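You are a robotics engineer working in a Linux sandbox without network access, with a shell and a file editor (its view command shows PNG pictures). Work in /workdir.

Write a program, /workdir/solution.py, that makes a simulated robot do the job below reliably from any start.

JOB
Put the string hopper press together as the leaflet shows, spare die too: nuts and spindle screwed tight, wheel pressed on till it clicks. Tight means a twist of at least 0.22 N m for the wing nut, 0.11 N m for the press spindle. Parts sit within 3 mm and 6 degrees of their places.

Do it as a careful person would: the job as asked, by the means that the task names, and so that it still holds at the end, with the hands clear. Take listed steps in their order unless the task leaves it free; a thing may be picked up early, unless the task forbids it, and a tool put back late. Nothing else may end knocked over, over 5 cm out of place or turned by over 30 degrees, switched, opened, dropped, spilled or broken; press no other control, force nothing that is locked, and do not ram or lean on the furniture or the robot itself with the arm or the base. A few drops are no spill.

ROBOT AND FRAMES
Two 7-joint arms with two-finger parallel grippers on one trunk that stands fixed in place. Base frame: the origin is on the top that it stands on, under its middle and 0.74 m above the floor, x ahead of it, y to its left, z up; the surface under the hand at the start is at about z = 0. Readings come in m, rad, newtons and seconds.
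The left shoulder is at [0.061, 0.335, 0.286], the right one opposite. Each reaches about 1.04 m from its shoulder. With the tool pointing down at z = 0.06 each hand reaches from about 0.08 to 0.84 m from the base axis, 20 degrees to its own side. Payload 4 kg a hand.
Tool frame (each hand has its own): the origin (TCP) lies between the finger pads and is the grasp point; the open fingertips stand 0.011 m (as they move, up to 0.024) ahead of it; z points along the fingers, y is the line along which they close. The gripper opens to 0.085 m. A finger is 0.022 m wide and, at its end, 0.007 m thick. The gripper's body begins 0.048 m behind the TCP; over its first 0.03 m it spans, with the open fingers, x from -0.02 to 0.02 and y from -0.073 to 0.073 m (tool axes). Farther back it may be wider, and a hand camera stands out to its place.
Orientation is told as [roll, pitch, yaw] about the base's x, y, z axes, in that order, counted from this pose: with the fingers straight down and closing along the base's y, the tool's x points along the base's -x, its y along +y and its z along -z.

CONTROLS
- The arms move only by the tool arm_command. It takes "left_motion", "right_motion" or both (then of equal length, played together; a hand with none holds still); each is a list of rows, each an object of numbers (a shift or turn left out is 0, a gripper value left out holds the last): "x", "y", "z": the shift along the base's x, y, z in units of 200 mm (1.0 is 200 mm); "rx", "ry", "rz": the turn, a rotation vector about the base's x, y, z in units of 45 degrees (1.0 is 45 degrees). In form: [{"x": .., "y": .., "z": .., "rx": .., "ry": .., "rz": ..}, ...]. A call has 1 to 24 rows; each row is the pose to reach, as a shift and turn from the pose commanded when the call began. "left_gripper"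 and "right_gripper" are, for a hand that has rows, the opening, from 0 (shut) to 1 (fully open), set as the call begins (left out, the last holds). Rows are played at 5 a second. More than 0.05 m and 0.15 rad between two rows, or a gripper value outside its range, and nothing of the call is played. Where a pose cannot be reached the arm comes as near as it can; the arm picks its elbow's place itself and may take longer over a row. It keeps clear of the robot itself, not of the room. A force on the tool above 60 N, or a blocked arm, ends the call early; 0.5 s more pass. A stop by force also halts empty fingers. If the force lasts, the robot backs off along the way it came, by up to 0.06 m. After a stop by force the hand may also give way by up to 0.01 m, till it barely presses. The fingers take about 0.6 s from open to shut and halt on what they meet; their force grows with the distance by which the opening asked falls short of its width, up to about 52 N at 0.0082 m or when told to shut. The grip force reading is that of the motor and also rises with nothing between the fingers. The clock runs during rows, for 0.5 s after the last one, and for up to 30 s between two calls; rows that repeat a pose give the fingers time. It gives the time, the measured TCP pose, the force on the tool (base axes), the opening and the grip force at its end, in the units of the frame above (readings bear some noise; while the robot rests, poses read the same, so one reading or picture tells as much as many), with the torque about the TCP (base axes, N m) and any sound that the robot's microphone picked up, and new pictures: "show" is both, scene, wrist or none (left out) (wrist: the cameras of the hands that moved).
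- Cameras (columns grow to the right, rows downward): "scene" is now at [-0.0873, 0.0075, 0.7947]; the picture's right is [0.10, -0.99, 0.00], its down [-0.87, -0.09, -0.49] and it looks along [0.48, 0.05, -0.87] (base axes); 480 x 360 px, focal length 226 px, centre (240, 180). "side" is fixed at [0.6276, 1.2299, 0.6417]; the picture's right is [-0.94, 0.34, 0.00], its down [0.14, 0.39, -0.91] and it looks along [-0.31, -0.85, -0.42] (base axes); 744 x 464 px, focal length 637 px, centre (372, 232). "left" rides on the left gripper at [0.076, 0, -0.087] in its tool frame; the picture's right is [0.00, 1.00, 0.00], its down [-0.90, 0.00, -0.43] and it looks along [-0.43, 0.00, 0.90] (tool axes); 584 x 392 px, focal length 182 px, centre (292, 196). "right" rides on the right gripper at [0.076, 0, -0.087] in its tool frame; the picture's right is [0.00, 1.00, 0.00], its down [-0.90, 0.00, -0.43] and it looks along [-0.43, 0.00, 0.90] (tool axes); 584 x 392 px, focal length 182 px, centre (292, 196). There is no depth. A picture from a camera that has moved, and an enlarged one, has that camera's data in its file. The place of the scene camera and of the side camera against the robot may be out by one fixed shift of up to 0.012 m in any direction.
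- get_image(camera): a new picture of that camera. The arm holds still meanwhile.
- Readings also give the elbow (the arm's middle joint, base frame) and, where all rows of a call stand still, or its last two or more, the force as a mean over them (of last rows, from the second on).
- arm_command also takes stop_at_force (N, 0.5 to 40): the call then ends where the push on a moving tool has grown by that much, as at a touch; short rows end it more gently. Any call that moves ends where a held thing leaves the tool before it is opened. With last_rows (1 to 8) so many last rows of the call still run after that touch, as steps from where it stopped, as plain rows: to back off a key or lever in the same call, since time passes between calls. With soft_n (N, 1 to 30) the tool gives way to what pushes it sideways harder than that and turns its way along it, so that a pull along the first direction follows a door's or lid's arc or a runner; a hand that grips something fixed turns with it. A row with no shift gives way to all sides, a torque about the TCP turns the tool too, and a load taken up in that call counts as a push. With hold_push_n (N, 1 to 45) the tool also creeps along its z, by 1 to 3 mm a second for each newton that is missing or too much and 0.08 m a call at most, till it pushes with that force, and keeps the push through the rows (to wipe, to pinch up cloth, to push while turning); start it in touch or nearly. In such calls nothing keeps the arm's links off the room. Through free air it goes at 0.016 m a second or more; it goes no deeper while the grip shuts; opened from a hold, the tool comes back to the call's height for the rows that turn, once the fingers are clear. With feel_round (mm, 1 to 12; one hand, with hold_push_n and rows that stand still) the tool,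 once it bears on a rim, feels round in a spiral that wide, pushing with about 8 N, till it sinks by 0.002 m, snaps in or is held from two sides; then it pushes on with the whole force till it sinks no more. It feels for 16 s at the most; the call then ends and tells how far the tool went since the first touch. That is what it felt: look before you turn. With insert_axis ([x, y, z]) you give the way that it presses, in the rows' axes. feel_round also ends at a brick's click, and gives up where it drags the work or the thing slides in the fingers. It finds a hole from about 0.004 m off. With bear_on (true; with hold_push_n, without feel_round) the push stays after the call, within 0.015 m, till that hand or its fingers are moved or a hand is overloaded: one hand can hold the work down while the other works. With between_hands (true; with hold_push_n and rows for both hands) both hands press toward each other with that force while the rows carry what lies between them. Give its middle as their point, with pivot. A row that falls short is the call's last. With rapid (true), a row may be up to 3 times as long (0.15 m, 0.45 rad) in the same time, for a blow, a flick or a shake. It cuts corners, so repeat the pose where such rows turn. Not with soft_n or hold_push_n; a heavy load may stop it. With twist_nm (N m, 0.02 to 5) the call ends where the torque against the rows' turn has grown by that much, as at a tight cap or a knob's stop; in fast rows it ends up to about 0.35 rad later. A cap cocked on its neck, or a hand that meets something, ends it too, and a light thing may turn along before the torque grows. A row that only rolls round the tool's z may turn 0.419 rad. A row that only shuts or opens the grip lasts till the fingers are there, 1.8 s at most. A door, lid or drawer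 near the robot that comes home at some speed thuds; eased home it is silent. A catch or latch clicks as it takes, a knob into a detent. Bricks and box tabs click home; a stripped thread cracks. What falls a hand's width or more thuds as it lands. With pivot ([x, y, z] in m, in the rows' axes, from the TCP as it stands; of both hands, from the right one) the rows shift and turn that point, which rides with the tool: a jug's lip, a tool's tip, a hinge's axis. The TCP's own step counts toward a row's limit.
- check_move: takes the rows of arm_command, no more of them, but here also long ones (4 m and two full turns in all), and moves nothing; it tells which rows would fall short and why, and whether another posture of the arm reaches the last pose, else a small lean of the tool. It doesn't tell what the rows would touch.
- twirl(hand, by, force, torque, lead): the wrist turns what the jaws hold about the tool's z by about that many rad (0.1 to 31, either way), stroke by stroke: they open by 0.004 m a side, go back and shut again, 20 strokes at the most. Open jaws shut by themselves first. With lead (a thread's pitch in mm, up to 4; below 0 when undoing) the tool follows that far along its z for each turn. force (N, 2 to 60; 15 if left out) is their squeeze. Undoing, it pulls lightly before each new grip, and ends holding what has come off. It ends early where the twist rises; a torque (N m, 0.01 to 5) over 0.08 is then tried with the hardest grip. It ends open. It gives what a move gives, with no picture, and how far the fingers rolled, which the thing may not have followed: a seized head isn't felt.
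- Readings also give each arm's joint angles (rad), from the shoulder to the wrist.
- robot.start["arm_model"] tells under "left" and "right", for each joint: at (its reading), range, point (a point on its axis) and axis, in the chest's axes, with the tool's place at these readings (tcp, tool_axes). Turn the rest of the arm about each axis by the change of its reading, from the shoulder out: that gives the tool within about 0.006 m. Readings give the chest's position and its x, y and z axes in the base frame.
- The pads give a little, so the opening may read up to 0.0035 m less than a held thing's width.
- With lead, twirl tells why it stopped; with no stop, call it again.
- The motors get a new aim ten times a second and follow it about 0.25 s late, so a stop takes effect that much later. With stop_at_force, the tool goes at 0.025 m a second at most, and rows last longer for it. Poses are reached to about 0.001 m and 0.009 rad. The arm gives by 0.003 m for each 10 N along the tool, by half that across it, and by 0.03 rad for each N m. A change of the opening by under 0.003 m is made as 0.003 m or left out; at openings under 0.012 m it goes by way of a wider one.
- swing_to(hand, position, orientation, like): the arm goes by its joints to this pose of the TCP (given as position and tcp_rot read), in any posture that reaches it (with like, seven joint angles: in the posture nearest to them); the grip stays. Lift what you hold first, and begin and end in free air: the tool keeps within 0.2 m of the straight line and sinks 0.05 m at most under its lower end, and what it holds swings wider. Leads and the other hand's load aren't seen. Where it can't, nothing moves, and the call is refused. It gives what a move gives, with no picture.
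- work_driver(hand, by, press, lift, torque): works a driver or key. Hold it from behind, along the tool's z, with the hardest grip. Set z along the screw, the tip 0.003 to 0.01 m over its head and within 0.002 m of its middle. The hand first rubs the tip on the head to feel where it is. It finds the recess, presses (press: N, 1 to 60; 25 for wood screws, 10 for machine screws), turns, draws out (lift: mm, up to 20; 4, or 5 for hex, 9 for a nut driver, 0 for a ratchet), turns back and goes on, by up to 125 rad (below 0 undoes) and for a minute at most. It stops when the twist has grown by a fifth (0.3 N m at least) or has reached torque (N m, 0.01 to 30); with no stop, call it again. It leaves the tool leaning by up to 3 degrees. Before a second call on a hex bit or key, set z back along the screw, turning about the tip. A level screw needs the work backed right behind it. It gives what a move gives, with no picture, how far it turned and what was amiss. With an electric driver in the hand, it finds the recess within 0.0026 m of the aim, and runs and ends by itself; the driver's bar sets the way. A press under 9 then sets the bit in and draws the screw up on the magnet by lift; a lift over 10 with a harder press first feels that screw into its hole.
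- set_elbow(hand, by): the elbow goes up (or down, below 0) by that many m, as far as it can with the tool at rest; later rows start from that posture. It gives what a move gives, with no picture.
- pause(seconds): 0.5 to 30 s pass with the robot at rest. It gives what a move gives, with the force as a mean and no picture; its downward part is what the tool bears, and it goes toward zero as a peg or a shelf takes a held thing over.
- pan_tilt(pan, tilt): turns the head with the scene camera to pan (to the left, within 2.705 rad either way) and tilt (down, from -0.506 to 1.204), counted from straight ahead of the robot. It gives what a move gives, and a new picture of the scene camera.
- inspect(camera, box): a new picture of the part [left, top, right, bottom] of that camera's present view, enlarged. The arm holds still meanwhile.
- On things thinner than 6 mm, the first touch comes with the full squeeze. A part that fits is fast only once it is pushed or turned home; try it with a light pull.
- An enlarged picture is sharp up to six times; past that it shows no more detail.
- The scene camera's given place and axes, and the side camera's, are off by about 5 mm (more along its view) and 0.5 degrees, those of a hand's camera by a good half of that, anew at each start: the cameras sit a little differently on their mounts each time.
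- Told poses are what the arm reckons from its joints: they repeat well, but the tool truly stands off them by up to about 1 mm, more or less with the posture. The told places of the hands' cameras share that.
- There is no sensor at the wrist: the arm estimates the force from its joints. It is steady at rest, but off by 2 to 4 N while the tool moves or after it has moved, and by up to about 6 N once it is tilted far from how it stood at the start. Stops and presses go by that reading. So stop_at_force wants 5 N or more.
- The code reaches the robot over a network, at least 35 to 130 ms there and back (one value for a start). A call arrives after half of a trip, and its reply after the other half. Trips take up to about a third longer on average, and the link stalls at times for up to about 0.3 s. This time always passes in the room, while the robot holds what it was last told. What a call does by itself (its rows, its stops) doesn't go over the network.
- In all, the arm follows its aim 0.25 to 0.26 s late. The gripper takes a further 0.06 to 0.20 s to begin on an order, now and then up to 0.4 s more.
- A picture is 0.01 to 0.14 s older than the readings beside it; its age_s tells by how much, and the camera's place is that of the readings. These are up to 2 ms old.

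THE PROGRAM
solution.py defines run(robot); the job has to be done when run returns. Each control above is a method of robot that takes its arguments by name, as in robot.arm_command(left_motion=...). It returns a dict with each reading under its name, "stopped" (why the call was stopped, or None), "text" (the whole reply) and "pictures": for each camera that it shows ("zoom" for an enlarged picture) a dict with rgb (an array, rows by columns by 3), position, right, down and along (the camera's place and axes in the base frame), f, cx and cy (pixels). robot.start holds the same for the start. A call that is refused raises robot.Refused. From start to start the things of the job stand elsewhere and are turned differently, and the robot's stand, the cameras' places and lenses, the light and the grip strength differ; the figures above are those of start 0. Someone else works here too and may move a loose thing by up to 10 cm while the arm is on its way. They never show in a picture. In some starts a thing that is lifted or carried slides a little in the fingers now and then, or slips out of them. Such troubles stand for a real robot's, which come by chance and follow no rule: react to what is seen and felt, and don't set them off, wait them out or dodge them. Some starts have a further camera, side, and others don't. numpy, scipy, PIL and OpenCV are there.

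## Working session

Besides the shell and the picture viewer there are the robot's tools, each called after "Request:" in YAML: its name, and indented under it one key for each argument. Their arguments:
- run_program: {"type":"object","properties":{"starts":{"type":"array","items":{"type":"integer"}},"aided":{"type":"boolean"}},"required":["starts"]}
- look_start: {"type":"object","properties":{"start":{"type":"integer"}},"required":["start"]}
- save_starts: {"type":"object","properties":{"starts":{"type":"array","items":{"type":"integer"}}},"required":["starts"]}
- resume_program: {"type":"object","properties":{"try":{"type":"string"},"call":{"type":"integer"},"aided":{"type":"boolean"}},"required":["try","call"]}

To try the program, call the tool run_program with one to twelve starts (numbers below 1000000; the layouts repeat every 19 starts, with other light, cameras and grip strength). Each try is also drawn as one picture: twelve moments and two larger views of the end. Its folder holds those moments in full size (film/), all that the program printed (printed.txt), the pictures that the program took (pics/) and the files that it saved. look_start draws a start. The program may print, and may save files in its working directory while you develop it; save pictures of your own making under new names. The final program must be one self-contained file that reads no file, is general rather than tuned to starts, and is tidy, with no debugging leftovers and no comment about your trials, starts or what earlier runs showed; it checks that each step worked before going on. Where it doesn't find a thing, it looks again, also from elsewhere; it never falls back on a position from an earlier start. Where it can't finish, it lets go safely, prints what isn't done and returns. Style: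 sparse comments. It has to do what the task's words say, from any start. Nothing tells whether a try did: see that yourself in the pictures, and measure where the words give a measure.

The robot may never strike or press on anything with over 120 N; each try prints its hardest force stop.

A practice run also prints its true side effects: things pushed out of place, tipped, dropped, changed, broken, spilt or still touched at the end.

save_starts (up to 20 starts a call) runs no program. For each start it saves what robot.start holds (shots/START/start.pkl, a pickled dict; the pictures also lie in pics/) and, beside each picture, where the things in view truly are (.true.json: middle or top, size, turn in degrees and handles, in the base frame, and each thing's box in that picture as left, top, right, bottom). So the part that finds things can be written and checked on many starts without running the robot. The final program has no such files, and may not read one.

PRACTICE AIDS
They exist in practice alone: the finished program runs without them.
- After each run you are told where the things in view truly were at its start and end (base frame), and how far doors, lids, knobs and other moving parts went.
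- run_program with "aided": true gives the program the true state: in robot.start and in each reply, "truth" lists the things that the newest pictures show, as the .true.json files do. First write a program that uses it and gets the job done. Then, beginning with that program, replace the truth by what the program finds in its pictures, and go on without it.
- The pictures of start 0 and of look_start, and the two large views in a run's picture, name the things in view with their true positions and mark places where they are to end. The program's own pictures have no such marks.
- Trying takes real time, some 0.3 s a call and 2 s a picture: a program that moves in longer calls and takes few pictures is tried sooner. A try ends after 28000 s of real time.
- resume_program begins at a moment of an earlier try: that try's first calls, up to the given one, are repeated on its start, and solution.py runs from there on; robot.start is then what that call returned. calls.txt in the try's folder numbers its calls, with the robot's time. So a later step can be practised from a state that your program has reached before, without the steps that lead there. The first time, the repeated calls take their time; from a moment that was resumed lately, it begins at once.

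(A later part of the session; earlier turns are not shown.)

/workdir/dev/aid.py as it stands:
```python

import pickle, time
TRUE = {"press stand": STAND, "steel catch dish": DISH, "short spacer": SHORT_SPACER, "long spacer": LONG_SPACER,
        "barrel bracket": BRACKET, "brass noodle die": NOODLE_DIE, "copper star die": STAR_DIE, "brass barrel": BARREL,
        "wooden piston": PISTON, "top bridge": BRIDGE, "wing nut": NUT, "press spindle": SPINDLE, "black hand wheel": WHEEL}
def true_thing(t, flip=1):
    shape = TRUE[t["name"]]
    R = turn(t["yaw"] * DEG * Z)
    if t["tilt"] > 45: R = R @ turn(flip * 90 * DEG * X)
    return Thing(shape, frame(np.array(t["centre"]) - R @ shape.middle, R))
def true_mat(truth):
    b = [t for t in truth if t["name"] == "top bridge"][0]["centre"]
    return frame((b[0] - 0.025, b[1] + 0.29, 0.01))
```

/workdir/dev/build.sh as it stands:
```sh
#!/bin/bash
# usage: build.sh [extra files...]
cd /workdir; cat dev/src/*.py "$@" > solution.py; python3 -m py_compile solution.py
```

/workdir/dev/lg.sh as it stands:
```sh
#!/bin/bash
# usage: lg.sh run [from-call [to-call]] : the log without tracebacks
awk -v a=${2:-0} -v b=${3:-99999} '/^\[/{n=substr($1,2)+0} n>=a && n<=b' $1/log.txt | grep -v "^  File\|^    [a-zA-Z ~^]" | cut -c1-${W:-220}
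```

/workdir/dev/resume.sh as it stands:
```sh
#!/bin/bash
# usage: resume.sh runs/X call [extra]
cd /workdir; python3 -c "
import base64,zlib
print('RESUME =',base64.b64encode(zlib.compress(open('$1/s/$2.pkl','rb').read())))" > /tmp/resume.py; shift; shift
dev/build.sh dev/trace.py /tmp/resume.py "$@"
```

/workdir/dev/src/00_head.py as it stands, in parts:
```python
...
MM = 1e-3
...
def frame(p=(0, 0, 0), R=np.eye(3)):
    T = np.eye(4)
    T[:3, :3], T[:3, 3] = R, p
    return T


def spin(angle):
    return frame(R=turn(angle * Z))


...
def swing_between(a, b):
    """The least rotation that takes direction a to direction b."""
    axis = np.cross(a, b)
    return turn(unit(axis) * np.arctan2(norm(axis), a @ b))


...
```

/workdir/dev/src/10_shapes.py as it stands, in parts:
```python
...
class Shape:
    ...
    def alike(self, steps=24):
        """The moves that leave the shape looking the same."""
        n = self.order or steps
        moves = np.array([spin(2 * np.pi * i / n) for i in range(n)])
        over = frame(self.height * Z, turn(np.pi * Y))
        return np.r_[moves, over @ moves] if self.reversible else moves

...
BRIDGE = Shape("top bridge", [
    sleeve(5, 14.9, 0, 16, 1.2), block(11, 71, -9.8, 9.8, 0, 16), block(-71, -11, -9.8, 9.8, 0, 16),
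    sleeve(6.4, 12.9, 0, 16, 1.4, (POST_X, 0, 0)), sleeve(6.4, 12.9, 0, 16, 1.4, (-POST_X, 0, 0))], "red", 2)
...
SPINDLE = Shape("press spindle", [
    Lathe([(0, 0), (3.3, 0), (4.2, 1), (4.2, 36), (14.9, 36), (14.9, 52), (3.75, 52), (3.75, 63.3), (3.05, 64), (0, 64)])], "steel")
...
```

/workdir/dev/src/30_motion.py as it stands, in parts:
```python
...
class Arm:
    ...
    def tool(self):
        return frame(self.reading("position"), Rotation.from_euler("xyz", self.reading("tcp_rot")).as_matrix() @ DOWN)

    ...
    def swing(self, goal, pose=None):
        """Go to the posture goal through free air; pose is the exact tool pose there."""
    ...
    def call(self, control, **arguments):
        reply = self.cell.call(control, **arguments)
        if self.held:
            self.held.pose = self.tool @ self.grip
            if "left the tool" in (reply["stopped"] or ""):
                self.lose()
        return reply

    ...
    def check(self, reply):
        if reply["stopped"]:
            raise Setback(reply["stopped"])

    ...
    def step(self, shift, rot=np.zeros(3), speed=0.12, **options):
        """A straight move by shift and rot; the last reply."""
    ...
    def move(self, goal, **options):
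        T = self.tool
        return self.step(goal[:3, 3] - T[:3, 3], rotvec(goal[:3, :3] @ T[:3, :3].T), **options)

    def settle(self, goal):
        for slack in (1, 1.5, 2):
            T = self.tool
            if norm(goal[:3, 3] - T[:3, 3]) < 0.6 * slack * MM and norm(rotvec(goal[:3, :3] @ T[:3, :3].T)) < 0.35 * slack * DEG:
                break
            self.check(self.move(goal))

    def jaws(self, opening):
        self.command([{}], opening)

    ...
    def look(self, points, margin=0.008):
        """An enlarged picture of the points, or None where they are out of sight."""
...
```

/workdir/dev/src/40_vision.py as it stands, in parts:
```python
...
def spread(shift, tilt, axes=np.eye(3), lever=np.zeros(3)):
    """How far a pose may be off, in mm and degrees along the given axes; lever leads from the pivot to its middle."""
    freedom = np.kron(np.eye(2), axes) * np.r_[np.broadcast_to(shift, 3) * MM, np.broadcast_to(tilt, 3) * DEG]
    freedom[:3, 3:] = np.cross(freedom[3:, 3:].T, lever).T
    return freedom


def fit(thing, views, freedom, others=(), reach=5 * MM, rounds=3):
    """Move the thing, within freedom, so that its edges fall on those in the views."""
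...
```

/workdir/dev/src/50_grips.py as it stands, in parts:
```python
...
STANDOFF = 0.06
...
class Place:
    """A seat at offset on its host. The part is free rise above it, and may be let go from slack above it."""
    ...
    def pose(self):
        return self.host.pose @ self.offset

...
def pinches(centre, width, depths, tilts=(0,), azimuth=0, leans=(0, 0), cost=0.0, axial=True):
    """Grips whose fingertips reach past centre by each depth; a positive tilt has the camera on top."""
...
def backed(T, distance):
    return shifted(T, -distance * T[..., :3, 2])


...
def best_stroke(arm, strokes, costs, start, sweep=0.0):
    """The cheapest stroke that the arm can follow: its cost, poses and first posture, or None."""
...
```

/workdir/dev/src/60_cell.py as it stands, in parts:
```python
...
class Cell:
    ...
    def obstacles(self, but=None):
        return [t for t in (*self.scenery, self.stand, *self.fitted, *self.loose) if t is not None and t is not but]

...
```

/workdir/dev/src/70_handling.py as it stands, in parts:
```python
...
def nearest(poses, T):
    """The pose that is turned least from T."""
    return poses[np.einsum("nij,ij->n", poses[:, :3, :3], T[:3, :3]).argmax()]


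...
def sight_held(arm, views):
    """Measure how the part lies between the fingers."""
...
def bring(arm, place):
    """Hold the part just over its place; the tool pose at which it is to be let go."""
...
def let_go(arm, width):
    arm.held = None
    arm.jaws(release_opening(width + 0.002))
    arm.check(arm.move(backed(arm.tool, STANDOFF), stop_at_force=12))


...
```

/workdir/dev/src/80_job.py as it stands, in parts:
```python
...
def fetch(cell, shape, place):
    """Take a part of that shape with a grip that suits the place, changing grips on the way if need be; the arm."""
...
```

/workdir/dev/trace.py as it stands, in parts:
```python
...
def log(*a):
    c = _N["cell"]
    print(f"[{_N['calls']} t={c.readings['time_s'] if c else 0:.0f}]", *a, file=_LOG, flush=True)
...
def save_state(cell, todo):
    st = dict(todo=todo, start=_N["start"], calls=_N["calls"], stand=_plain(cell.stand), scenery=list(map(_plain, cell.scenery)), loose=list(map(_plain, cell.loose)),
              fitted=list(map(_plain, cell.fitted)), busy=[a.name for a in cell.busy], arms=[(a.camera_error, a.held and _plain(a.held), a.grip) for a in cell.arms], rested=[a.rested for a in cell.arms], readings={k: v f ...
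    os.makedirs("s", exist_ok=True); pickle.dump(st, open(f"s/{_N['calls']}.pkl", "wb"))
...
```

```bash
cd /workdir; ls /tmp/e*.py; for f in /tmp/e*.py; do echo "#### $f"; cat $f; done; cat dev/plans.py; ls runs/023_start2/s | sort -n | tail -3; ls runs/024_start2/s | sort -n | tail -3
```

```text
/tmp/e1.py
#### /tmp/e1.py
def depth(cell, part): log("bottom over stand %.1f" % ((part.pose[2, 3] - cell.stand.pose[2, 3]) * 1e3), "yaw %.1f" % (np.arctan2(part.pose[1, 0], part.pose[0, 0]) / DEG))
def EXPERIMENT(cell):
    part = cell.loose[-1]; arm = cell.arms[0]
    grip = next(pinches((0, 0, 6), 17.8, (4,)))
    part.pose = frame(np.r_[part.pose[:2, 3], cell.stand.pose[2, 3] + 0.166], turn(142 * DEG * Z))
    def look():
        part.pose = fit(part, [arm.look(part.points)], spread(1, (0.1, 0.1, 3)), cell.obstacles(part)).thing.pose
        depth(cell, part)
    def goal(T):
        level = frame(part.pose[:3, 3], swing_between(part.axis, Z) @ part.pose[:3, :3])
        return nearest(level @ NUT.alike() @ grip.pose, T)
    def tq(tag):
        t = []
        for i in range(3):
            arm.command([{}] * 4); t.append(arm.reading("ft_torque")[2])
        log("TQ", tag, t, "yaw %.1f" % (arm.reading("tcp_rot")[2] / DEG), "o %.1f" % (arm.opening * 1e3))
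    look()
    arm.settle(goal(arm.tool))
    tq("open")
    arm.jaws(0)
    tq("shut")
    for i in range(24):
        r = arm.command(rows_for(np.zeros(3), -3 * DEG * Z, 1))
        tq(i)
        if "crack" in r["text"]: break
    arm.jaws(0.05)
    tq("open")
    look()
    log(r["text"])
exec(open('/workdir/dev/off.py').read()); exec(open('/workdir/dev/aid.py').read())
def truth_of(n):
    out={}
    for f in glob.glob(f'/workdir/shots/{n}/**/*.true.json',recursive=True):
        d=json.load(open(f)); d=d if isinstance(d,list) else next(v for v in d.values() if isinstance(v,list))
        for t in d: out[(t['name'],tuple(t['centre']))]=t
    return [t for t in out.values() if t['name'] in TRUE]
def make_cell(n,flip=1):
    class R: start=pickle.load(open(f'/workdir/shots/{n}/start.pkl','rb'))
    cell=Cell(R()); truth=truth_of(n)
    cell.mat=Thing(MAT,true_mat(truth)); cell.stand=stand_truth(truth); cell.socket=Thing(SOCKET,cell.mat.pose@frame(np.array(SOCKET_AT)*MM))
    cell.scenery=[cell.mat,cell.socket,*(Thing(s,cell.mat.pose) for s in (FIXTURES,LEAFLET,WALL))]
    cell.loose=[true_thing(t,flip) for t in truth if t['name']!='press stand']
    for p in cell.loose: p.pose[2,3]-=headroom(p,cell.scenery)
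    for p in cell.loose:
        t=min(truth,key=lambda t:norm(np.array(t['centre'][:2])-p.middle[:2]))
        if p.shape is NUT and abs(p.middle[2]-t['centre'][2])>0.002:
            c=[Thing.about(NUT,np.array(t['centre']),p.pose[:3,:3]@turn(a*DEG*Z)) for a in (-17,17)]
            p.pose=max(c,key=lambda c:cell.mat.distance(c.points).min()).pose
        elif p.shape is NUT and n==2: p.pose=p.pose@spin(18*DEG)
    return cell
import os
SKIP=[s for s in KIT if s not in (NUT,SPINDLE,WHEEL)] if os.environ.get('LATE') else []
if __name__=='__main__':
  for n in map(int,sys.argv[1:]):
    cell=make_cell(n%19,1 if n<19 else -1); out=[]; t0=time.process_time()
    for step in STEPS:
        host=next((t for t in (cell.stand,*cell.fitted) if t.shape is step.host),None)
        place=Place(host,frame(np.array(step.at)*MM),step.rise*MM,step.slack*MM,step.shape in (NUT,SPINDLE,WHEEL),1.65*(step.shape is NUT))
        parts=[p for p in cell.loose if p.shape is step.shape]; tag=''
        if step.shape in SKIP: cell.loose=[p for p in cell.loose if p is not parts[0]] if parts else cell.loose; cell.fitted.append(Thing(step.shape,place.pose)); continue
        if not parts: out.append('unseen '+step.shape.name); cell.fitted.append(Thing(step.shape,place.pose)); continue
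        part=parts[0]
        for hop in range(4):
            for regrips in range(3):
                moves=[(*m,p) for p in parts for m in [plan_moves(cell,p,place,cell.obstacles(p),regrips)] if m]
                if moves: break
            if not moves: tag+=f'[FAIL {part.shape.name} {part.middle.round(2)} {part.axis.round(1)}]'; break
            pl,goal,part=min(moves,key=lambda m:m[0].cost); tag+='%.1f'%pl.cost+pl.arm.name[0]
            if goal is place: break
            tag+='(%.0f)+'%(pl.grip.width*1e3); part.pose=goal.seats(part.shape,1)[0]
        out.append(tag)
        cell.loose.remove(part); part.pose=place.pose; cell.fitted.append(part)
    print(n,'  '.join(out),'cpu %.0f'%(time.process_time()-t0),flush=True)
429.pkl
446.pkl
450.pklls: cannot access 'runs/024_start2/s': No such file or directory
```

```bash
cd /workdir; cat > /tmp/e1.py <<'EOF'
def EXPERIMENT(cell):
    host = next(t for t in cell.fitted if t.shape is BRIDGE)
    place = Place(host, frame(np.array((0, 0, 8)) * MM), 8 * MM)
    arm = fetch(cell, SPINDLE, place)
    part = arm.held
    end = bring(arm, place)
    save_state(cell, 13)
    for i in range(12):
        r = arm.step(-3 * MM * Z, stop_at_force=10)
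        log("tip over bridge bottom %.1f" % ((part.pose[2, 3] - host.pose[2, 3]) * 1e3))
        if r["stopped"]: break
    sight_held(arm, [arm.look(part.points)])
    log("tip over bridge bottom %.1f" % ((part.pose[2, 3] - host.pose[2, 3]) * 1e3))
    save_state(cell, 13)
EOF
dev/resume.sh runs/015_start2 288 /tmp/e1.py
```

```text
(no output)
```

Request:
resume_program:
  try: "015_start2"
  call: 288

```text
start 2: the program ran to its end; ended at 476 s after 35 calls; force stops 0; side effects: pr spindle is still touched; picture: runs/025_start2/film.png
truly, at the start (base frame, m): press stand middle [0.36, -0.035, 0.101], turned -90.0 degrees; steel catch dish middle [0.533, 0.375, 0.02], turned 56.0 degrees; short spacer middle [0.269, 0.329, 0.03], turned 72.0 degrees; long spacer middle [0.223, 0.328, 0.05], turned -178.0 degrees; short spacer middle [0.233, -0.029, 0.03], turned 53.0 degrees; long spacer middle [0.216, 0.286, 0.05], turned 62.0 degrees; barrel bracket middle [0.475, -0.325, 0.028], turned -90.0 degrees; brass noodle die middle [0.147, 0.097, 0.009], turned -171.0 degrees; copper star die middle [0.355, 0.326, 0.019], turned 69.0 degrees; brass barrel middle [0.485, 0.239, 0.041], turned -64.0 degrees; wooden piston middle [0.395, 0.137, 0.036], turned -117.0 degrees; top bridge middle [0.385, -0.325, 0.03], turned -90.0 degrees; wing nut middle [0.235, -0.258, 0.019], turned -23.0 degrees; wing nut middle [0.321, -0.39, 0.019], turned 31.0 degrees; press spindle middle [0.304, -0.286, 0.025], turned 5.0 degrees; black hand wheel middle [0.182, -0.148, 0.017], turned 71.0 degrees
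truly, at the end (base frame, m): press stand middle [0.36, -0.035, 0.101], turned -90.0 degrees; steel catch dish middle [0.39, -0.034, 0.038], turned -21.0 degrees; short spacer middle [0.39, 0.046, 0.048], turned -31.0 degrees; long spacer middle [0.39, -0.115, 0.12], turned 81.0 degrees; short spacer middle [0.39, -0.115, 0.048], turned 23.0 degrees; long spacer middle [0.39, 0.046, 0.12], turned -21.0 degrees; barrel bracket middle [0.391, -0.035, 0.074], turned -90.0 degrees; brass noodle die middle [0.391, -0.035, 0.077], turned 142.0 degrees; copper star die middle [0.31, 0.026, 0.037], turned 24.0 degrees; brass barrel middle [0.392, -0.035, 0.103], turned -94.0 degrees; wooden piston middle [0.392, -0.035, 0.124], turned -177.0 degrees; top bridge middle [0.391, -0.035, 0.168], turned -90.0 degrees; wing nut middle [0.235, -0.258, 0.019], turned -23.0 degrees; wing nut middle [0.321, -0.39, 0.019], turned 31.0 degrees; press spindle middle [0.39, -0.035, 0.193], turned -154.0 degrees; black hand wheel middle [0.182, -0.148, 0.017], turned 71.0 degrees
```

```bash
cd /workdir; W=260 dev/lg.sh runs/025_start2; cat dev/show.py
```

```text
[288 t=433] plan press spindle regrips 0 cpu 1.3 top bridge [390.  -35.4 167.8] left 2.32 w 30 z [-0.94, 0.0, -0.34] at [14.8  0.  49.4]
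[289 t=435]     arm_c l [0 0 0 0 0 0] {'left_gripper': 0.562} -> [299.9 620.3 420.4] F [-0.1 -2.8  0.3] T [34. 11. -3.] o 47.5 ff 0.0 j7 -1.986  
[290 t=437]     swing r   -> [ 479.8 -359.5  330.3] F [1.7 0.6 0.3] T [-7. 23. 24.] o 41.5 ff 0.1 j7 -2.409  
[291 t=440]     swing r   -> [ 299.5 -620.5  420.8] F [ 2.   0.  -1.5] T [-6. 46.  5.] o 41.5 ff 0.0 j7 -2.192  
[292 t=443]     swing l   -> [515.5 126.3 413.7] F [ 0.3 -1.  -0.5] T [ -4.  10. -23.] o 48.0 ff 0.0 j7 -2.061  
[293 t=446]     swing l   -> [ 299.5 -247.9   96.1] F [ 2.2 -2.4  0.3] T [ 38.  38. -24.] o 48.0 ff 0.2 j7 -2.115  
[294 t=446] sight_loose press spindle [294] score 0.45 n 378 d [0.7 0.7 0. ] r [0.  0.  0.5] at [ 304.3 -285.7   24.7] tilt 90.0
[295 t=448]     arm_c l [  2.4 -13.7 -37.8  -0.    0.1   0.5] {'stop_at_force': 9} -> [ 302.5 -261.8   58.7] F [ 1.  -0.7 -1.6] T [ 10.  14. -18.] o 48.0 ff 0.1 j7 -2.1  
[296 t=448] sight_loose press spindle [296] score 0.47 n 370 d [0.  0.  0.1] r [0.  0.  0.5] at [ 304.3 -285.7   24.8] tilt 90.0
[297 t=450]     arm_c l [ -0.1  -6.6 -19.1  -0.1  -0.    0.5] {'stop_at_force': 9} -> [ 302.8 -269.2   39.4] F [ 1.9 -0.2 -1.1] T [-17.  18.  -1.] o 48.0 ff 0.0 j7 -2.103  
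[298 t=452]     arm_c l [-0.4  0.8  0.2 -0.1  0.1 -0. ]  -> [ 301.8 -268.2   38.4] F [ 0.4 -1.   0. ] T [13. -6.  8.] o 47.5 ff 0.0 j7 -2.087  
[299 t=453]     arm_c l [ 0.6 -0.2  1.2  0.1 -0.3 -0. ]  -> [ 302.1 -268.1   39.2] F [ 0.3 -1.  -0.3] T [11.  6. -3.] o 48.0 ff 0.0 j7 -2.091  
[300 t=454]     arm_c l [0 0 0 0 0 0] {'left_gripper': 0.0} -> [ 302.1 -268.1   39.4] F [ 0.3 -1.3 -0.3] T [16.  6. -4.] o 29.5 ff 44.9 j7 -2.091  
[301 t=455]     arm_c l [ 0.  0. 60.  0.  0.  0.]  -> [ 302.  -268.1  100.1] F [ 2.6  0.2 -1.5] T [ -5.  37. -25.] o 29.5 ff 44.8 j7 -2.19  
[302 t=455] sight_held press spindle [302] score 0.42 n 276 d [-0.3  0.4  0.4] r [-0.  -0.3  0. ] at [ 304.7 -286.1   85.2] tilt 90.3
[302 t=455] sight_held press spindle [302] score 0.43 n 269 d [-0.5  0.2  0.8] r [0.2 0.5 0.8] at [ 304.5 -286.4   84.9] tilt 89.5
[303 t=461]     swing l   -> [341.3 -31.3 247.9] F [-0.6  0.6 -1. ] T [-13.  15. -37.] o 29.5 ff 45.3 j7 -2.395  
[304 t=463]     swing l   -> [375.3 -38.  265.1] F [-0.4  0.2 -1.9] T [-11.   3. -15.] o 29.5 ff 44.7 j7 -2.47  
[305 t=463] sight_stand press stand [305] score 0.69 n 32 d [0.7 0.1 0.1] r [ 0.   0.  -0.1] at [360.7 -35.3 104.1] tilt 0.0
[306 t=464]     arm_c l [ 0.1 -0.6  0.  -0.   0.1 -0. ]  -> [375.4 -39.3 265.7] F [-0.5  0.8 -2.5] T [  8.  10. -41.] o 29.5 ff 44.7 j7 -2.464  
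[307 t=466]     arm_c l [  0.    0.7 -27.7  -0.    0.1  -0. ] {'stop_at_force': 9} -> [375.5 -38.9 237.5] F [-2.7 -1.1 -1.1] T [ -4.  17. -16.] o 29.5 ff 44.5 j7 -2.525  
[308 t=466] sight_held press spindle [308] score 0.48 n 268 d [ 1.  -0.4  0.6] r [ 0.1 -0.1  0.3] at [390.7 -35.1 220. ] tilt 0.7
[308 t=466] sight_held press spindle [308] score 0.48 n 268 d [ 1.  -0.4  0.6] r [ 0.3 -0.1  0.3] at [390.7 -35.1 220. ] tilt 0.7
[309 t=466] sight_stand press stand [309, 308] score 0.54 n 60 d [0.5 0.2 0.3] r [ 0.   0.  -0.1] at [360.5 -35.2 104.3] tilt 0.0
[309 t=466] bring top bridge [308] score 0.34 n 368 d [ 1.3  0.7 -0.5] r [0. 0. 0.] at [391.4 -34.7 167.3] tilt 0.0
[310 t=467]     arm_c l [-0.9 -0.2 -0.3 -0.3 -0.6 -0. ]  -> [374.6 -38.6 237.6] F [-2.1 -1.5 -0.9] T [  7.   4. -19.] o 29.5 ff 45.3 j7 -2.543  
[311 t=468]     arm_c l [-0. -0. -3.  0.  0.  0.] {'stop_at_force': 10} -> [374.6 -38.7 233.9] F [-2.1 -1.7 -0.7] T [-2. 16. -7.] o 29.5 ff 45.1 j7 -2.552  
[311 t=468] tip over bridge bottom 24.7
[312 t=468]     arm_c l [-0. -0. -3.  0.  0.  0.] {'stop_at_force': 10} -> [374.9 -38.8 231.4] F [-2.1 -1.9 -0.7] T [ 2. 11.  5.] o 29.5 ff 44.4 j7 -2.557  
[312 t=468] tip over bridge bottom 22.1
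[313 t=469]     arm_c l [-0. -0. -3.  0.  0.  0.] {'stop_at_force': 10} -> [374.7 -38.8 228. ] F [-1.2 -1.2  0.4] T [ -7.  33. -10.] o 29.5 ff 44.4 j7 -2.564  
[313 t=469] tip over bridge bottom 18.8
[314 t=470]     arm_c l [-0. -0. -3.  0.  0.  0.] {'stop_at_force': 10} -> [374.7 -38.7 225.4] F [-0.4 -0.8  0.1] T [-13.  37.  -9.] o 29.5 ff 44.9 j7 -2.573  
[314 t=470] tip over bridge bottom 16.1
[315 t=471]     arm_c l [-0. -0. -3.  0.  0.  0.] {'stop_at_force': 10} -> [374.7 -38.6 222.2] F [-0.6 -1.2  0.7] T [-6. 51.  6.] o 29.5 ff 44.7 j7 -2.58  
[315 t=471] tip over bridge bottom 13.0
[316 t=472]     arm_c l [-0. -0. -3.  0.  0.  0.] {'stop_at_force': 10} -> [374.9 -39.1 219.6] F [-1.1 -2.   0. ] T [11. 25.  0.] o 29.5 ff 45.2 j7 -2.585  
[316 t=472] tip over bridge bottom 10.4
[317 t=472]     arm_c l [-0. -0. -3.  0.  0.  0.] {'stop_at_force': 10} -> [374.9 -38.8 215.8] F [-0.5 -2.7  0.2] T [-4. 53. 13.] o 29.5 ff 44.3 j7 -2.594  
[317 t=472] tip over bridge bottom 6.6
[318 t=473]     arm_c l [-0. -0. -3.  0.  0.  0.] {'stop_at_force': 10} -> [374.9 -38.9 213.4] F [-0.8 -2.5 -0.2] T [-5. 30.  7.] o 29.5 ff 44.8 j7 -2.599  
[318 t=473] tip over bridge bottom 4.1
[319 t=474]     arm_c l [-0. -0. -3.  0.  0.  0.] {'stop_at_force': 10} -> [375.1 -38.8 210.6] F [ 0.4 -1.8  2.1] T [-7. 48. -6.] o 29.3 ff 45.4 j7 -2.606  
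[319 t=474] tip over bridge bottom 1.4
[320 t=475]     arm_c l [-0. -0. -3.  0.  0.  0.] {'stop_at_force': 10} -> [374.6 -38.8 210.5] F [ 0.2 -1.7  7. ] T [ 8. 40. -5.] o 29.3 ff 44.8 j7 -2.611  
[320 t=475] tip over bridge bottom 1.3
[321 t=475]     arm_c l [-0. -0. -3.  0.  0.  0.] {'stop_at_force': 10} -> [375.1 -38.8 210.5] F [-1.4 -1.4 13.6] T [19. 45.  0.] o 29.3 ff 44.8 j7 -2.611  
[321 t=475] tip over bridge bottom 1.3
[322 t=476]     arm_c l [-0. -0. -3.  0.  0.  0.] {'stop_at_force': 10} -> [375.6 -38.9 210.2] F [-1.  -1.5 19.1] T [33. 32. -3.] o 29.3 ff 44.2 j7 -2.611  
[322 t=476] tip over bridge bottom 1.1
[323 t=476] sight_held press spindle [323] score 0.44 n 269 d [-0.  -0.   0.2] r [ 0.  -0.3  0.1] at [391.3 -35.  192.9] tilt 0.1
[323 t=476] sight_held press spindle [323] score 0.45 n 268 d [-0.  -0.2  0.2] r [ 0.3 -0.2  0.6] at [391.3 -34.9 192.9] tilt 0.5
[323 t=476] tip over bridge bottom 1.0
[323 t=476] END
# usage: show.py run cols item...   item = fit name (e.g. 45_die[:k]) or view number
exec(open('/workdir/dev/off.py').read())
SHAPES={s.name:s for s in list(globals().values()) if isinstance(s,Shape)}
def loadview(run,n):
    z=pickle.load(open(f'{run}/v/{n}.pkl','rb')); z['rgb']=cv2.imdecode(z['rgb'],1)[...,::-1]; a=fake(); a[z['hand']].camera_error=z['error']; return mkview(z,a)
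TH=lambda p:Thing(SHAPES[p[0]],p[1])
if __name__=='__main__':
    run,cols=sys.argv[1],int(sys.argv[2]); ims=[]
    for it in sys.argv[3:]:
        if it.isdigit(): ims.append(loadview(run,it).rgb); continue
        it,_,k=it.partition(':'); d=pickle.load(open(f'{run}/f/{it}.pkl','rb'))
        for n in (d['views'] if not k else [d['views'][int(k)]]):
            v=loadview(run,n); o=list(map(TH,d['others']))
            v2=draw(v,[TH(d['after'])],o); ims.append(v2)
    sheet(ims,cols,'/workdir/pics/a.png')
```

```bash
cd /workdir; python3 dev/show.py runs/025_start2 2 296_spindle 302_spindle 308_spindle 323_spindle
```

```text
(no output)
```

View /workdir/pics/a.png

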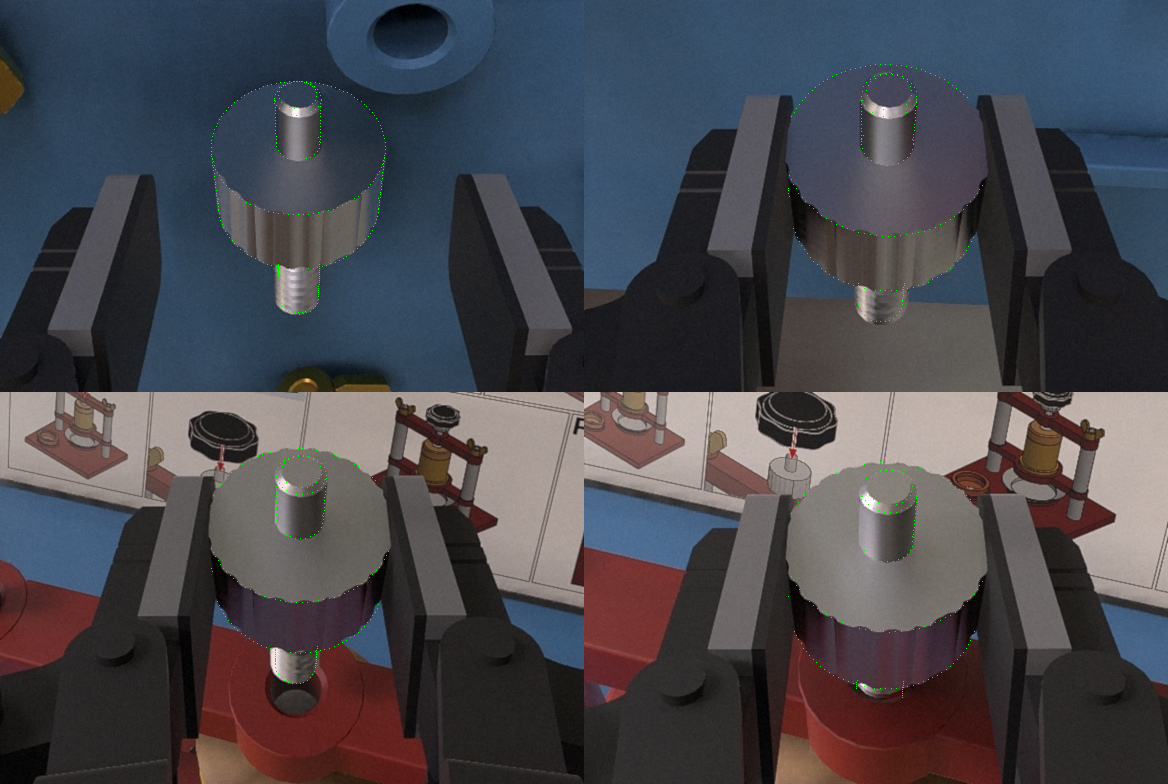

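```bash
cd /workdir; cat > /tmp/e1.py <<'EOF'
def EXPERIMENT(cell):
    host = next(t for t in cell.fitted if t.shape is BRIDGE)
    arm = cell.arms[0]; part = arm.held
    arm.step(3 * MM * Z)
    cell.loose.append(part)
    let_go(arm, arm.opening)
    def look(arm):
        part.pose = fit(part, [arm.look(part.points)], spread((1, 1, 2), (1, 1, 0)), cell.obstacles(part)).thing.pose
        log("tip over bridge bottom %.1f" % ((part.pose[2, 3] - host.pose[2, 3]) * 1e3))
    look(arm)
    grip = next(pinches((0, 0, 44), 29.8, (5,)))
    level = frame(part.pose[:3, 3], swing_between(part.axis, Z) @ part.pose[:3, :3])
    T = level @ part.shape.alike() @ grip.pose
    strokes = np.stack([backed(T, STANDOFF), *(T @ spin(a) for a in (0, .5, 1, 1.5, 2))], 1)
    opts = [(b[0], a, b) for a in cell.arms for b in [best_stroke(a, strokes, np.zeros(len(T)), a.joints)] if b]
    _, arm, best = min(opts, key=lambda o: o[0])
    arm.jaws(0.045)
    cell.swing(arm, best[2], best[1][0])
    look(arm)
    level = frame(part.pose[:3, 3], swing_between(part.axis, Z) @ part.pose[:3, :3])
    goal = nearest(level @ part.shape.alike(720) @ grip.pose, best[1][1])
    arm.check(arm.move(goal, stop_at_force=9)); arm.settle(goal)
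    look(arm)
    save_state(cell, 13)
    r = arm.call("twirl", hand=arm.name, by=6.28, force=30, torque=0.2, lead=1.5)
    log(r["text"])
    look(arm)
    save_state(cell, 13)
EOF
dev/resume.sh runs/025_start2 323 /tmp/e1.py
```

```text
(no output)
```

Request:
resume_program:
  try: "025_start2"
  call: 323

```text
start 2: the program ran to its end; ended at 515 s after 13 calls; force stops 0; side effects: none; picture: runs/026_start2/film.png
truly, at the start (base frame, m): press stand middle [0.36, -0.035, 0.101], turned -90.0 degrees; steel catch dish middle [0.533, 0.375, 0.02], turned 56.0 degrees; short spacer middle [0.269, 0.329, 0.03], turned 72.0 degrees; long spacer middle [0.223, 0.328, 0.05], turned -178.0 degrees; short spacer middle [0.233, -0.029, 0.03], turned 53.0 degrees; long spacer middle [0.216, 0.286, 0.05], turned 62.0 degrees; barrel bracket middle [0.475, -0.325, 0.028], turned -90.0 degrees; brass noodle die middle [0.147, 0.097, 0.009], turned -171.0 degrees; copper star die middle [0.355, 0.326, 0.019], turned 69.0 degrees; brass barrel middle [0.485, 0.239, 0.041], turned -64.0 degrees; wooden piston middle [0.395, 0.137, 0.036], turned -117.0 degrees; top bridge middle [0.385, -0.325, 0.03], turned -90.0 degrees; wing nut middle [0.235, -0.258, 0.019], turned -23.0 degrees; wing nut middle [0.321, -0.39, 0.019], turned 31.0 degrees; press spindle middle [0.304, -0.286, 0.025], turned 5.0 degrees; black hand wheel middle [0.182, -0.148, 0.017], turned 71.0 degrees
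truly, at the end (base frame, m): press stand middle [0.36, -0.035, 0.101], turned -90.0 degrees; steel catch dish middle [0.39, -0.034, 0.038], turned -21.0 degrees; short spacer middle [0.39, 0.046, 0.048], turned -31.0 degrees; long spacer middle [0.39, -0.115, 0.12], turned 81.0 degrees; short spacer middle [0.39, -0.115, 0.048], turned 23.0 degrees; long spacer middle [0.39, 0.046, 0.12], turned -21.0 degrees; barrel bracket middle [0.391, -0.035, 0.074], turned -90.0 degrees; brass noodle die middle [0.391, -0.035, 0.077], turned 142.0 degrees; copper star die middle [0.31, 0.026, 0.037], turned 24.0 degrees; brass barrel middle [0.392, -0.035, 0.103], turned -94.0 degrees; wooden piston middle [0.392, -0.035, 0.124], turned -177.0 degrees; top bridge middle [0.391, -0.035, 0.168], turned -90.0 degrees; wing nut middle [0.235, -0.258, 0.019], turned -23.0 degrees; wing nut middle [0.321, -0.39, 0.019], turned 31.0 degrees; press spindle middle [0.391, -0.035, 0.192], turned -153.0 degrees; black hand wheel middle [0.182, -0.148, 0.017], turned 71.0 degrees
```

```bash
cd /workdir; W=460 dev/lg.sh runs/026_start2
```

```text
[324 t=477]     arm_c l [0. 0. 3. 0. 0. 0.]  -> [375.6 -38.6 210.3] F [ 0.3 -2.  13.2] T [32. 23. -2.] o 29.3 ff 44.6 j7 -2.611  
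[325 t=479]     arm_c l [0 0 0 0 0 0] {'left_gripper': 0.474} -> [375.6 -38.6 210.3] F [ 0.2 -2.2  0.6] T [ 7. 30. -7.] o 40.3 ff 0.0 j7 -2.609  
[326 t=482]     arm_c l [-54.7 -14.6  19.9   0.    0.    0. ] {'stop_at_force': 12} -> [319.7 -53.4 224.8] F [ 0.3  0.6 -0.6] T [  7.  29. -32.] o 40.3 ff 0.1 j7 -2.569  
[327 t=482] look press spindle [327] score 0.59 n 337 d [-0.2 -0.4  0.2] r [ 0.   0.5 -0. ] at [391.  -35.1 193.2] tilt 0.4
[327 t=482] tip over bridge bottom 1.4
[328 t=483]     arm_c l [0 0 0 0 0 0] {'left_gripper': 0.529} -> [320.1 -53.4 223.5] F [ 0.   0.7 -0.7] T [ -2.  34. -47.] o 45.6 ff 0.0 j7 -2.571  
[329 t=485]     swing l   -> [323.1  -9.2 290.5] F [ 0.8  0.2 -3.2] T [ 14.  -5. -35.] o 45.6 ff 0.0 j7 -2.217  
[330 t=488]     swing l   -> [391.8 -35.1 284. ] F [ 1.1 -0.6 -0.6] T [11. 32. -8.] o 45.6 ff 0.1 j7 -2.456  
[331 t=488] look press spindle [331] score 0.52 n 312 d [-0.3  0.2  0.2] r [ 0.  -0.2  0. ] at [390.7 -35.  193.4] tilt 0.2
[331 t=488] tip over bridge bottom 1.6
[332 t=491]     arm_c l [ -1.2   0.2 -59.8   0.   -0.2  -0. ] {'stop_at_force': 9} -> [390.  -34.8 224.2] F [ 0.3 -0.6 -0.2] T [ 9. 16.  3.] o 45.6 ff 0.1 j7 -2.461  
[333 t=492]     arm_c l [ 0.6 -0.1 -0.  -0.1 -0.2  0.1]  -> [389.8 -34.8 224.3] F [ 0.4 -0.7  0.3] T [21. 12.  4.] o 45.6 ff 0.0 j7 -2.466  
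[334 t=492] look press spindle [334] score 0.50 n 318 d [ 0.2  0.  -0.6] r [ 0.1 -0.2  0. ] at [390.9 -34.9 192.8] tilt 0.2
[334 t=492] tip over bridge bottom 1.0
[335 t=515]     twirl l  {'by': 6.28, 'force': 30, 'torque': 0.2, 'lead': 1.5} -> [390.3 -34.7 223.2] F [ 0.5 -1.3  0.6] T [15. 10.  2.] o 44.9 ff 0.1 j7 0.414  fingers rolled: 6.283 | strokes: 3
[335 t=515] time_s: 514.9
left_position: [0.3903, -0.0347, 0.2232]
left_tcp_rot: [-0.004, 0.003, 1.585]
left_force: [0.5, -1.3, 0.6]
left_mean force: [0.48, -1.01, 0.58]
left_ft_torque: [0.15, 0.1, 0.02]
left_opening: 0.0449
left_finger_force: 0.1
left_joint angles: [0.436, 0.59, -0.663, 1.456, 0.374, 1.218, 0.414]
left_elbow: [0.2721, 0.2389, 0.6379]
right_position: [0.3, -0.6201, 0.4205]
right_tcp_rot: [0.004, 0.0, 0.0]
right_force: [2.0, 0.1, -1.4]
right_mean force: [2.1, 0.08, -1.4]
right_ft_torque: [-0.05, 0.45, 0.03]
right_opening: 0.0415
right_finger_force: 0.0
right_joint angles: [-0.574, 0.152, 0.384, 1.337, -0.059, 1.665, -2.192]
right_elbow: [0.112, -0.3711, 0.701]
chest position: [0.0002, 0.0002, 0.2857]
chest axes: [[1.0, 0.0, 0.0], [0.0, 1.0, 0.0], [0.0, 0.0, 1.0]]
head pan, tilt: [0.086, 1.056]
fingers rolled: 6.283
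strokes: 3
[336 t=515] look press spindle [336] score 0.63 n 317 d [ 0.6 -0.3 -1.3] r [-0.1  0.2 -0. ] at [391.4 -35.3 191.5] tilt 0.3
[336 t=515] tip over bridge bottom -0.3
[336 t=515] END
```

```bash
cd /workdir; cat > /tmp/e1.py <<'EOF'
def EXPERIMENT(cell):
    host = next(t for t in cell.fitted if t.shape is BRIDGE)
    arm = cell.arms[0]; part = cell.loose[-1]
    def look(arm):
        part.pose = fit(part, [arm.look(part.points)], spread((1, 1, 2), (1, 1, 0)), cell.obstacles(part)).thing.pose
        log("tip over bridge bottom %.1f" % ((part.pose[2, 3] - host.pose[2, 3]) * 1e3))
    for i in range(4):
        z = arm.tool[2, 3]
        r = arm.call("twirl", hand=arm.name, by=25, force=30, torque=0.2, lead=1.25)
        part.pose[2, 3] += arm.tool[2, 3] - z
        log(r["text"].split("head pan")[1], {k: v for k, v in r.items() if not k.startswith(("left", "right", "text", "pictures", "chest"))})
        look(arm)
        save_state(cell, 13)
        if r["stopped"] or r["fingers rolled"] < 24: break
EOF
dev/resume.sh runs/026_start2 336 /tmp/e1.py
```

```text
(no output)
```

Request:
resume_program:
  try: "026_start2"
  call: 336

```text
start 2: the program ran to its end; ended at 579 s after 2 calls; force stops 0; side effects: none; picture: runs/027_start2/film.png
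truly, at the start (base frame, m): press stand middle [0.36, -0.035, 0.101], turned -90.0 degrees; steel catch dish middle [0.533, 0.375, 0.02], turned 56.0 degrees; short spacer middle [0.269, 0.329, 0.03], turned 72.0 degrees; long spacer middle [0.223, 0.328, 0.05], turned -178.0 degrees; short spacer middle [0.233, -0.029, 0.03], turned 53.0 degrees; long spacer middle [0.216, 0.286, 0.05], turned 62.0 degrees; barrel bracket middle [0.475, -0.325, 0.028], turned -90.0 degrees; brass noodle die middle [0.147, 0.097, 0.009], turned -171.0 degrees; copper star die middle [0.355, 0.326, 0.019], turned 69.0 degrees; brass barrel middle [0.485, 0.239, 0.041], turned -64.0 degrees; wooden piston middle [0.395, 0.137, 0.036], turned -117.0 degrees; top bridge middle [0.385, -0.325, 0.03], turned -90.0 degrees; wing nut middle [0.235, -0.258, 0.019], turned -23.0 degrees; wing nut middle [0.321, -0.39, 0.019], turned 31.0 degrees; press spindle middle [0.304, -0.286, 0.025], turned 5.0 degrees; black hand wheel middle [0.182, -0.148, 0.017], turned 71.0 degrees
truly, at the end (base frame, m): press stand middle [0.36, -0.035, 0.101], turned -90.0 degrees; steel catch dish middle [0.39, -0.034, 0.038], turned -21.0 degrees; short spacer middle [0.39, 0.046, 0.048], turned -31.0 degrees; long spacer middle [0.39, -0.115, 0.12], turned 81.0 degrees; short spacer middle [0.39, -0.115, 0.048], turned 23.0 degrees; long spacer middle [0.39, 0.046, 0.12], turned -21.0 degrees; barrel bracket middle [0.391, -0.035, 0.074], turned -90.0 degrees; brass noodle die middle [0.391, -0.035, 0.077], turned 142.0 degrees; copper star die middle [0.31, 0.026, 0.037], turned 24.0 degrees; brass barrel middle [0.392, -0.035, 0.103], turned -94.0 degrees; wooden piston middle [0.392, -0.035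, 0.124], turned -177.0 degrees; top bridge middle [0.391, -0.034, 0.168], turned -90.0 degrees; wing nut middle [0.235, -0.258, 0.019], turned -23.0 degrees; wing nut middle [0.321, -0.39, 0.019], turned 31.0 degrees; press spindle middle [0.391, -0.034, 0.188], turned 47.0 degrees; black hand wheel middle [0.182, -0.148, 0.017], turned 71.0 degrees
```

```bash
cd /workdir; W=460 dev/lg.sh runs/027_start2
```

```text
[337 t=579]     twirl l  {'by': 25, 'force': 30, 'torque': 0.2, 'lead': 1.25} -> [390.6 -34.3 220.2] F [ 0.5 -0.6 -1.2] T [-2. 11. -7.] o 44.9 ff 0.1 j7 2.969  fingers rolled: 15.359 | strokes: 6
[337 t=579] , tilt: [0.086, 1.056]
fingers rolled: 15.359
strokes: 6 {'stopped': None, 'time_s': 578.6, 'head pan, tilt': [0.086, 1.056], 'fingers rolled': 15.359, 'strokes': 6}
[338 t=579] look press spindle [338] score 0.53 n 312 d [-0.8  1.  -0.2] r [ 0.  -0.2  0. ] at [390.6 -34.3 188.4] tilt 0.1
[338 t=579] tip over bridge bottom -3.5
[338 t=579] END
```

```bash
cd /workdir; sed -i 's/ or r\["fingers rolled"\] < 24: break/ or len(r) > len([k for k in r if k.startswith(("left", "right", "text", "pictures", "chest"))]) + 5: break/' /tmp/e1.py; dev/resume.sh runs/027_start2 338 /tmp/e1.py
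```

```text
(no output)
```

Request:
resume_program:
  try: "027_start2"
  call: 338

```text
start 2: the program ran to its end; ended at 675 s after 4 calls; force stops 0; side effects: none; picture: runs/028_start2/film.png
truly, at the start (base frame, m): press stand middle [0.36, -0.035, 0.101], turned -90.0 degrees; steel catch dish middle [0.533, 0.375, 0.02], turned 56.0 degrees; short spacer middle [0.269, 0.329, 0.03], turned 72.0 degrees; long spacer middle [0.223, 0.328, 0.05], turned -178.0 degrees; short spacer middle [0.233, -0.029, 0.03], turned 53.0 degrees; long spacer middle [0.216, 0.286, 0.05], turned 62.0 degrees; barrel bracket middle [0.475, -0.325, 0.028], turned -90.0 degrees; brass noodle die middle [0.147, 0.097, 0.009], turned -171.0 degrees; copper star die middle [0.355, 0.326, 0.019], turned 69.0 degrees; brass barrel middle [0.485, 0.239, 0.041], turned -64.0 degrees; wooden piston middle [0.395, 0.137, 0.036], turned -117.0 degrees; top bridge middle [0.385, -0.325, 0.03], turned -90.0 degrees; wing nut middle [0.235, -0.258, 0.019], turned -23.0 degrees; wing nut middle [0.321, -0.39, 0.019], turned 31.0 degrees; press spindle middle [0.304, -0.286, 0.025], turned 5.0 degrees; black hand wheel middle [0.182, -0.148, 0.017], turned 71.0 degrees
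truly, at the end (base frame, m): press stand middle [0.36, -0.035, 0.101], turned -90.0 degrees; steel catch dish middle [0.39, -0.034, 0.038], turned -21.0 degrees; short spacer middle [0.39, 0.046, 0.048], turned -31.0 degrees; long spacer middle [0.39, -0.115, 0.12], turned 81.0 degrees; short spacer middle [0.39, -0.115, 0.048], turned 23.0 degrees; long spacer middle [0.39, 0.046, 0.12], turned -21.0 degrees; barrel bracket middle [0.391, -0.035, 0.074], turned -90.0 degrees; brass noodle die middle [0.391, -0.035, 0.077], turned 142.0 degrees; copper star die middle [0.31, 0.026, 0.037], turned 24.0 degrees; brass barrel middle [0.392, -0.035, 0.103], turned -94.0 degrees; wooden piston middle [0.392, -0.035, 0.124], turned -177.0 degrees; top bridge middle [0.39, -0.034, 0.168], turned -90.0 degrees; wing nut middle [0.235, -0.258, 0.019], turned -23.0 degrees; wing nut middle [0.321, -0.39, 0.019], turned 31.0 degrees; press spindle middle [0.39, -0.034, 0.184], turned -153.0 degrees; black hand wheel middle [0.182, -0.148, 0.017], turned 71.0 degrees
```

```bash
cd /workdir; W=460 dev/lg.sh runs/028_start2
```

```text
[339 t=638]     twirl l  {'by': 25, 'force': 30, 'torque': 0.2, 'lead': 1.25} -> [390.2 -34.2 218. ] F [ 2.1 -0.4  1. ] T [12. 19. -2.] o 44.9 ff 0.1 j7 2.981  fingers rolled: 12.566 | strokes: 5
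[339 t=638] , tilt: [0.086, 1.056]
fingers rolled: 12.566
strokes: 5 {'stopped': None, 'time_s': 638.2, 'head pan, tilt': [0.086, 1.056], 'fingers rolled': 12.566, 'strokes': 5}
[340 t=638] look press spindle [340] score 0.54 n 312 d [-0.7  0.  -0.7] r [ 0.  -0.1 -0. ] at [389.9 -34.2 185.3] tilt 0.1
[340 t=638] tip over bridge bottom -6.5
[341 t=674]     twirl l  {'by': 25, 'force': 30, 'torque': 0.2, 'lead': 1.25} -> [390.  -34.5 217.3] F [ 1.4  0.8 -0.1] T [-23.  31. -15.] o 44.4 ff 0.2 j7 0.642 STOP the twist at the wrist rose to the torque asked for fingers rolled: 3.368 | strokes: 4
[341 t=674] , tilt: [0.086, 1.056]
fingers rolled: 3.368
strokes: 4
stopped: the twist at the wrist rose to the torque asked for {'stopped': 'the twist at the wrist rose to the torque asked for', 'time_s': 674.5, 'head pan, tilt': [0.086, 1.056], 'fingers rolled': 3.368, 'strokes': 4}
[342 t=674] look press spindle [342] score 0.65 n 312 d [ 0.5 -0.7 -0.5] r [-0.   0.1 -0. ] at [390.4 -34.9 184.2] tilt 0.1
[342 t=674] tip over bridge bottom -7.7
[342 t=674] END
```

View /workdir/runs/028_start2/film.png

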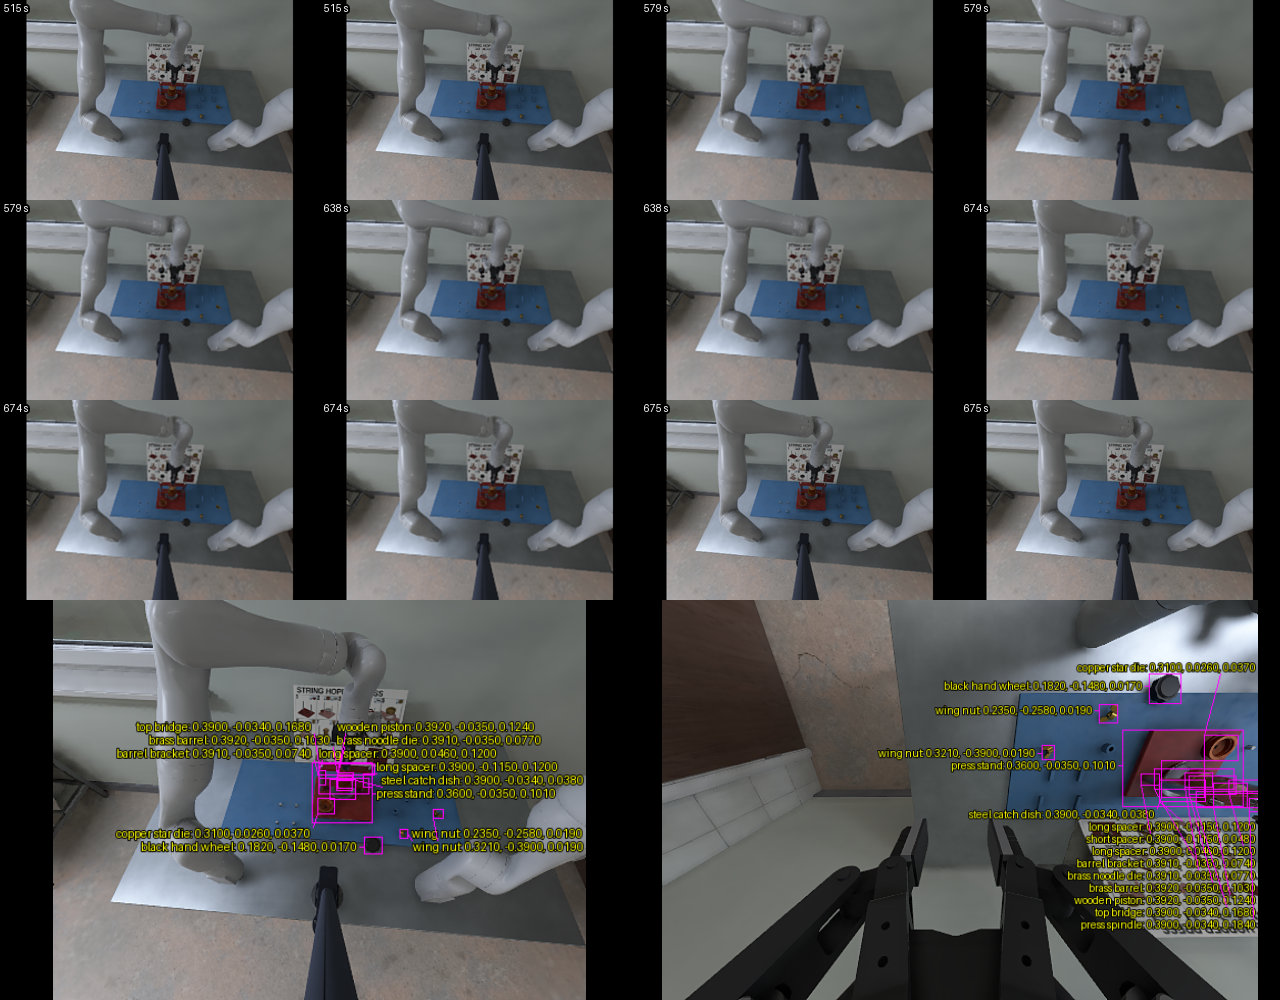

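```bash
cd /workdir; ls runs/028_start2 runs/028_start2/film; cat runs/028_start2/printed.txt | head; tail -5 runs/028_start2/calls.txt
```

```text
runs/028_start2:
calls.txt
f
film
film.png
log.txt
pics
printed.txt
s
solution.py
v

runs/028_start2/film:
00_515s.png
01_515s.png
02_579s.png
03_579s.png
04_579s.png
05_638s.png
06_638s.png
07_674s.png
08_674s.png
09_674s.png
10_675s.png
11_675s.png
338 578.7 s inspect
339 638.2 s twirl
340 638.3 s inspect
341 674.5 s twirl
342 674.5 s inspect
```

```bash
cd /workdir; cat > /tmp/e1.py <<'EOF'
def EXPERIMENT(cell):
    arm = cell.arms[0]; part = cell.loose[-1]
    for tq in (0.2, 0.2, 0.3, 0.4, 0.55, 0.75):
        r = arm.call("twirl", hand=arm.name, by=3, force=30, torque=tq, lead=1.25)
        if "crack" in r["text"]: break
EOF
dev/resume.sh runs/028_start2 342 /tmp/e1.py
```

```text
(no output)
```

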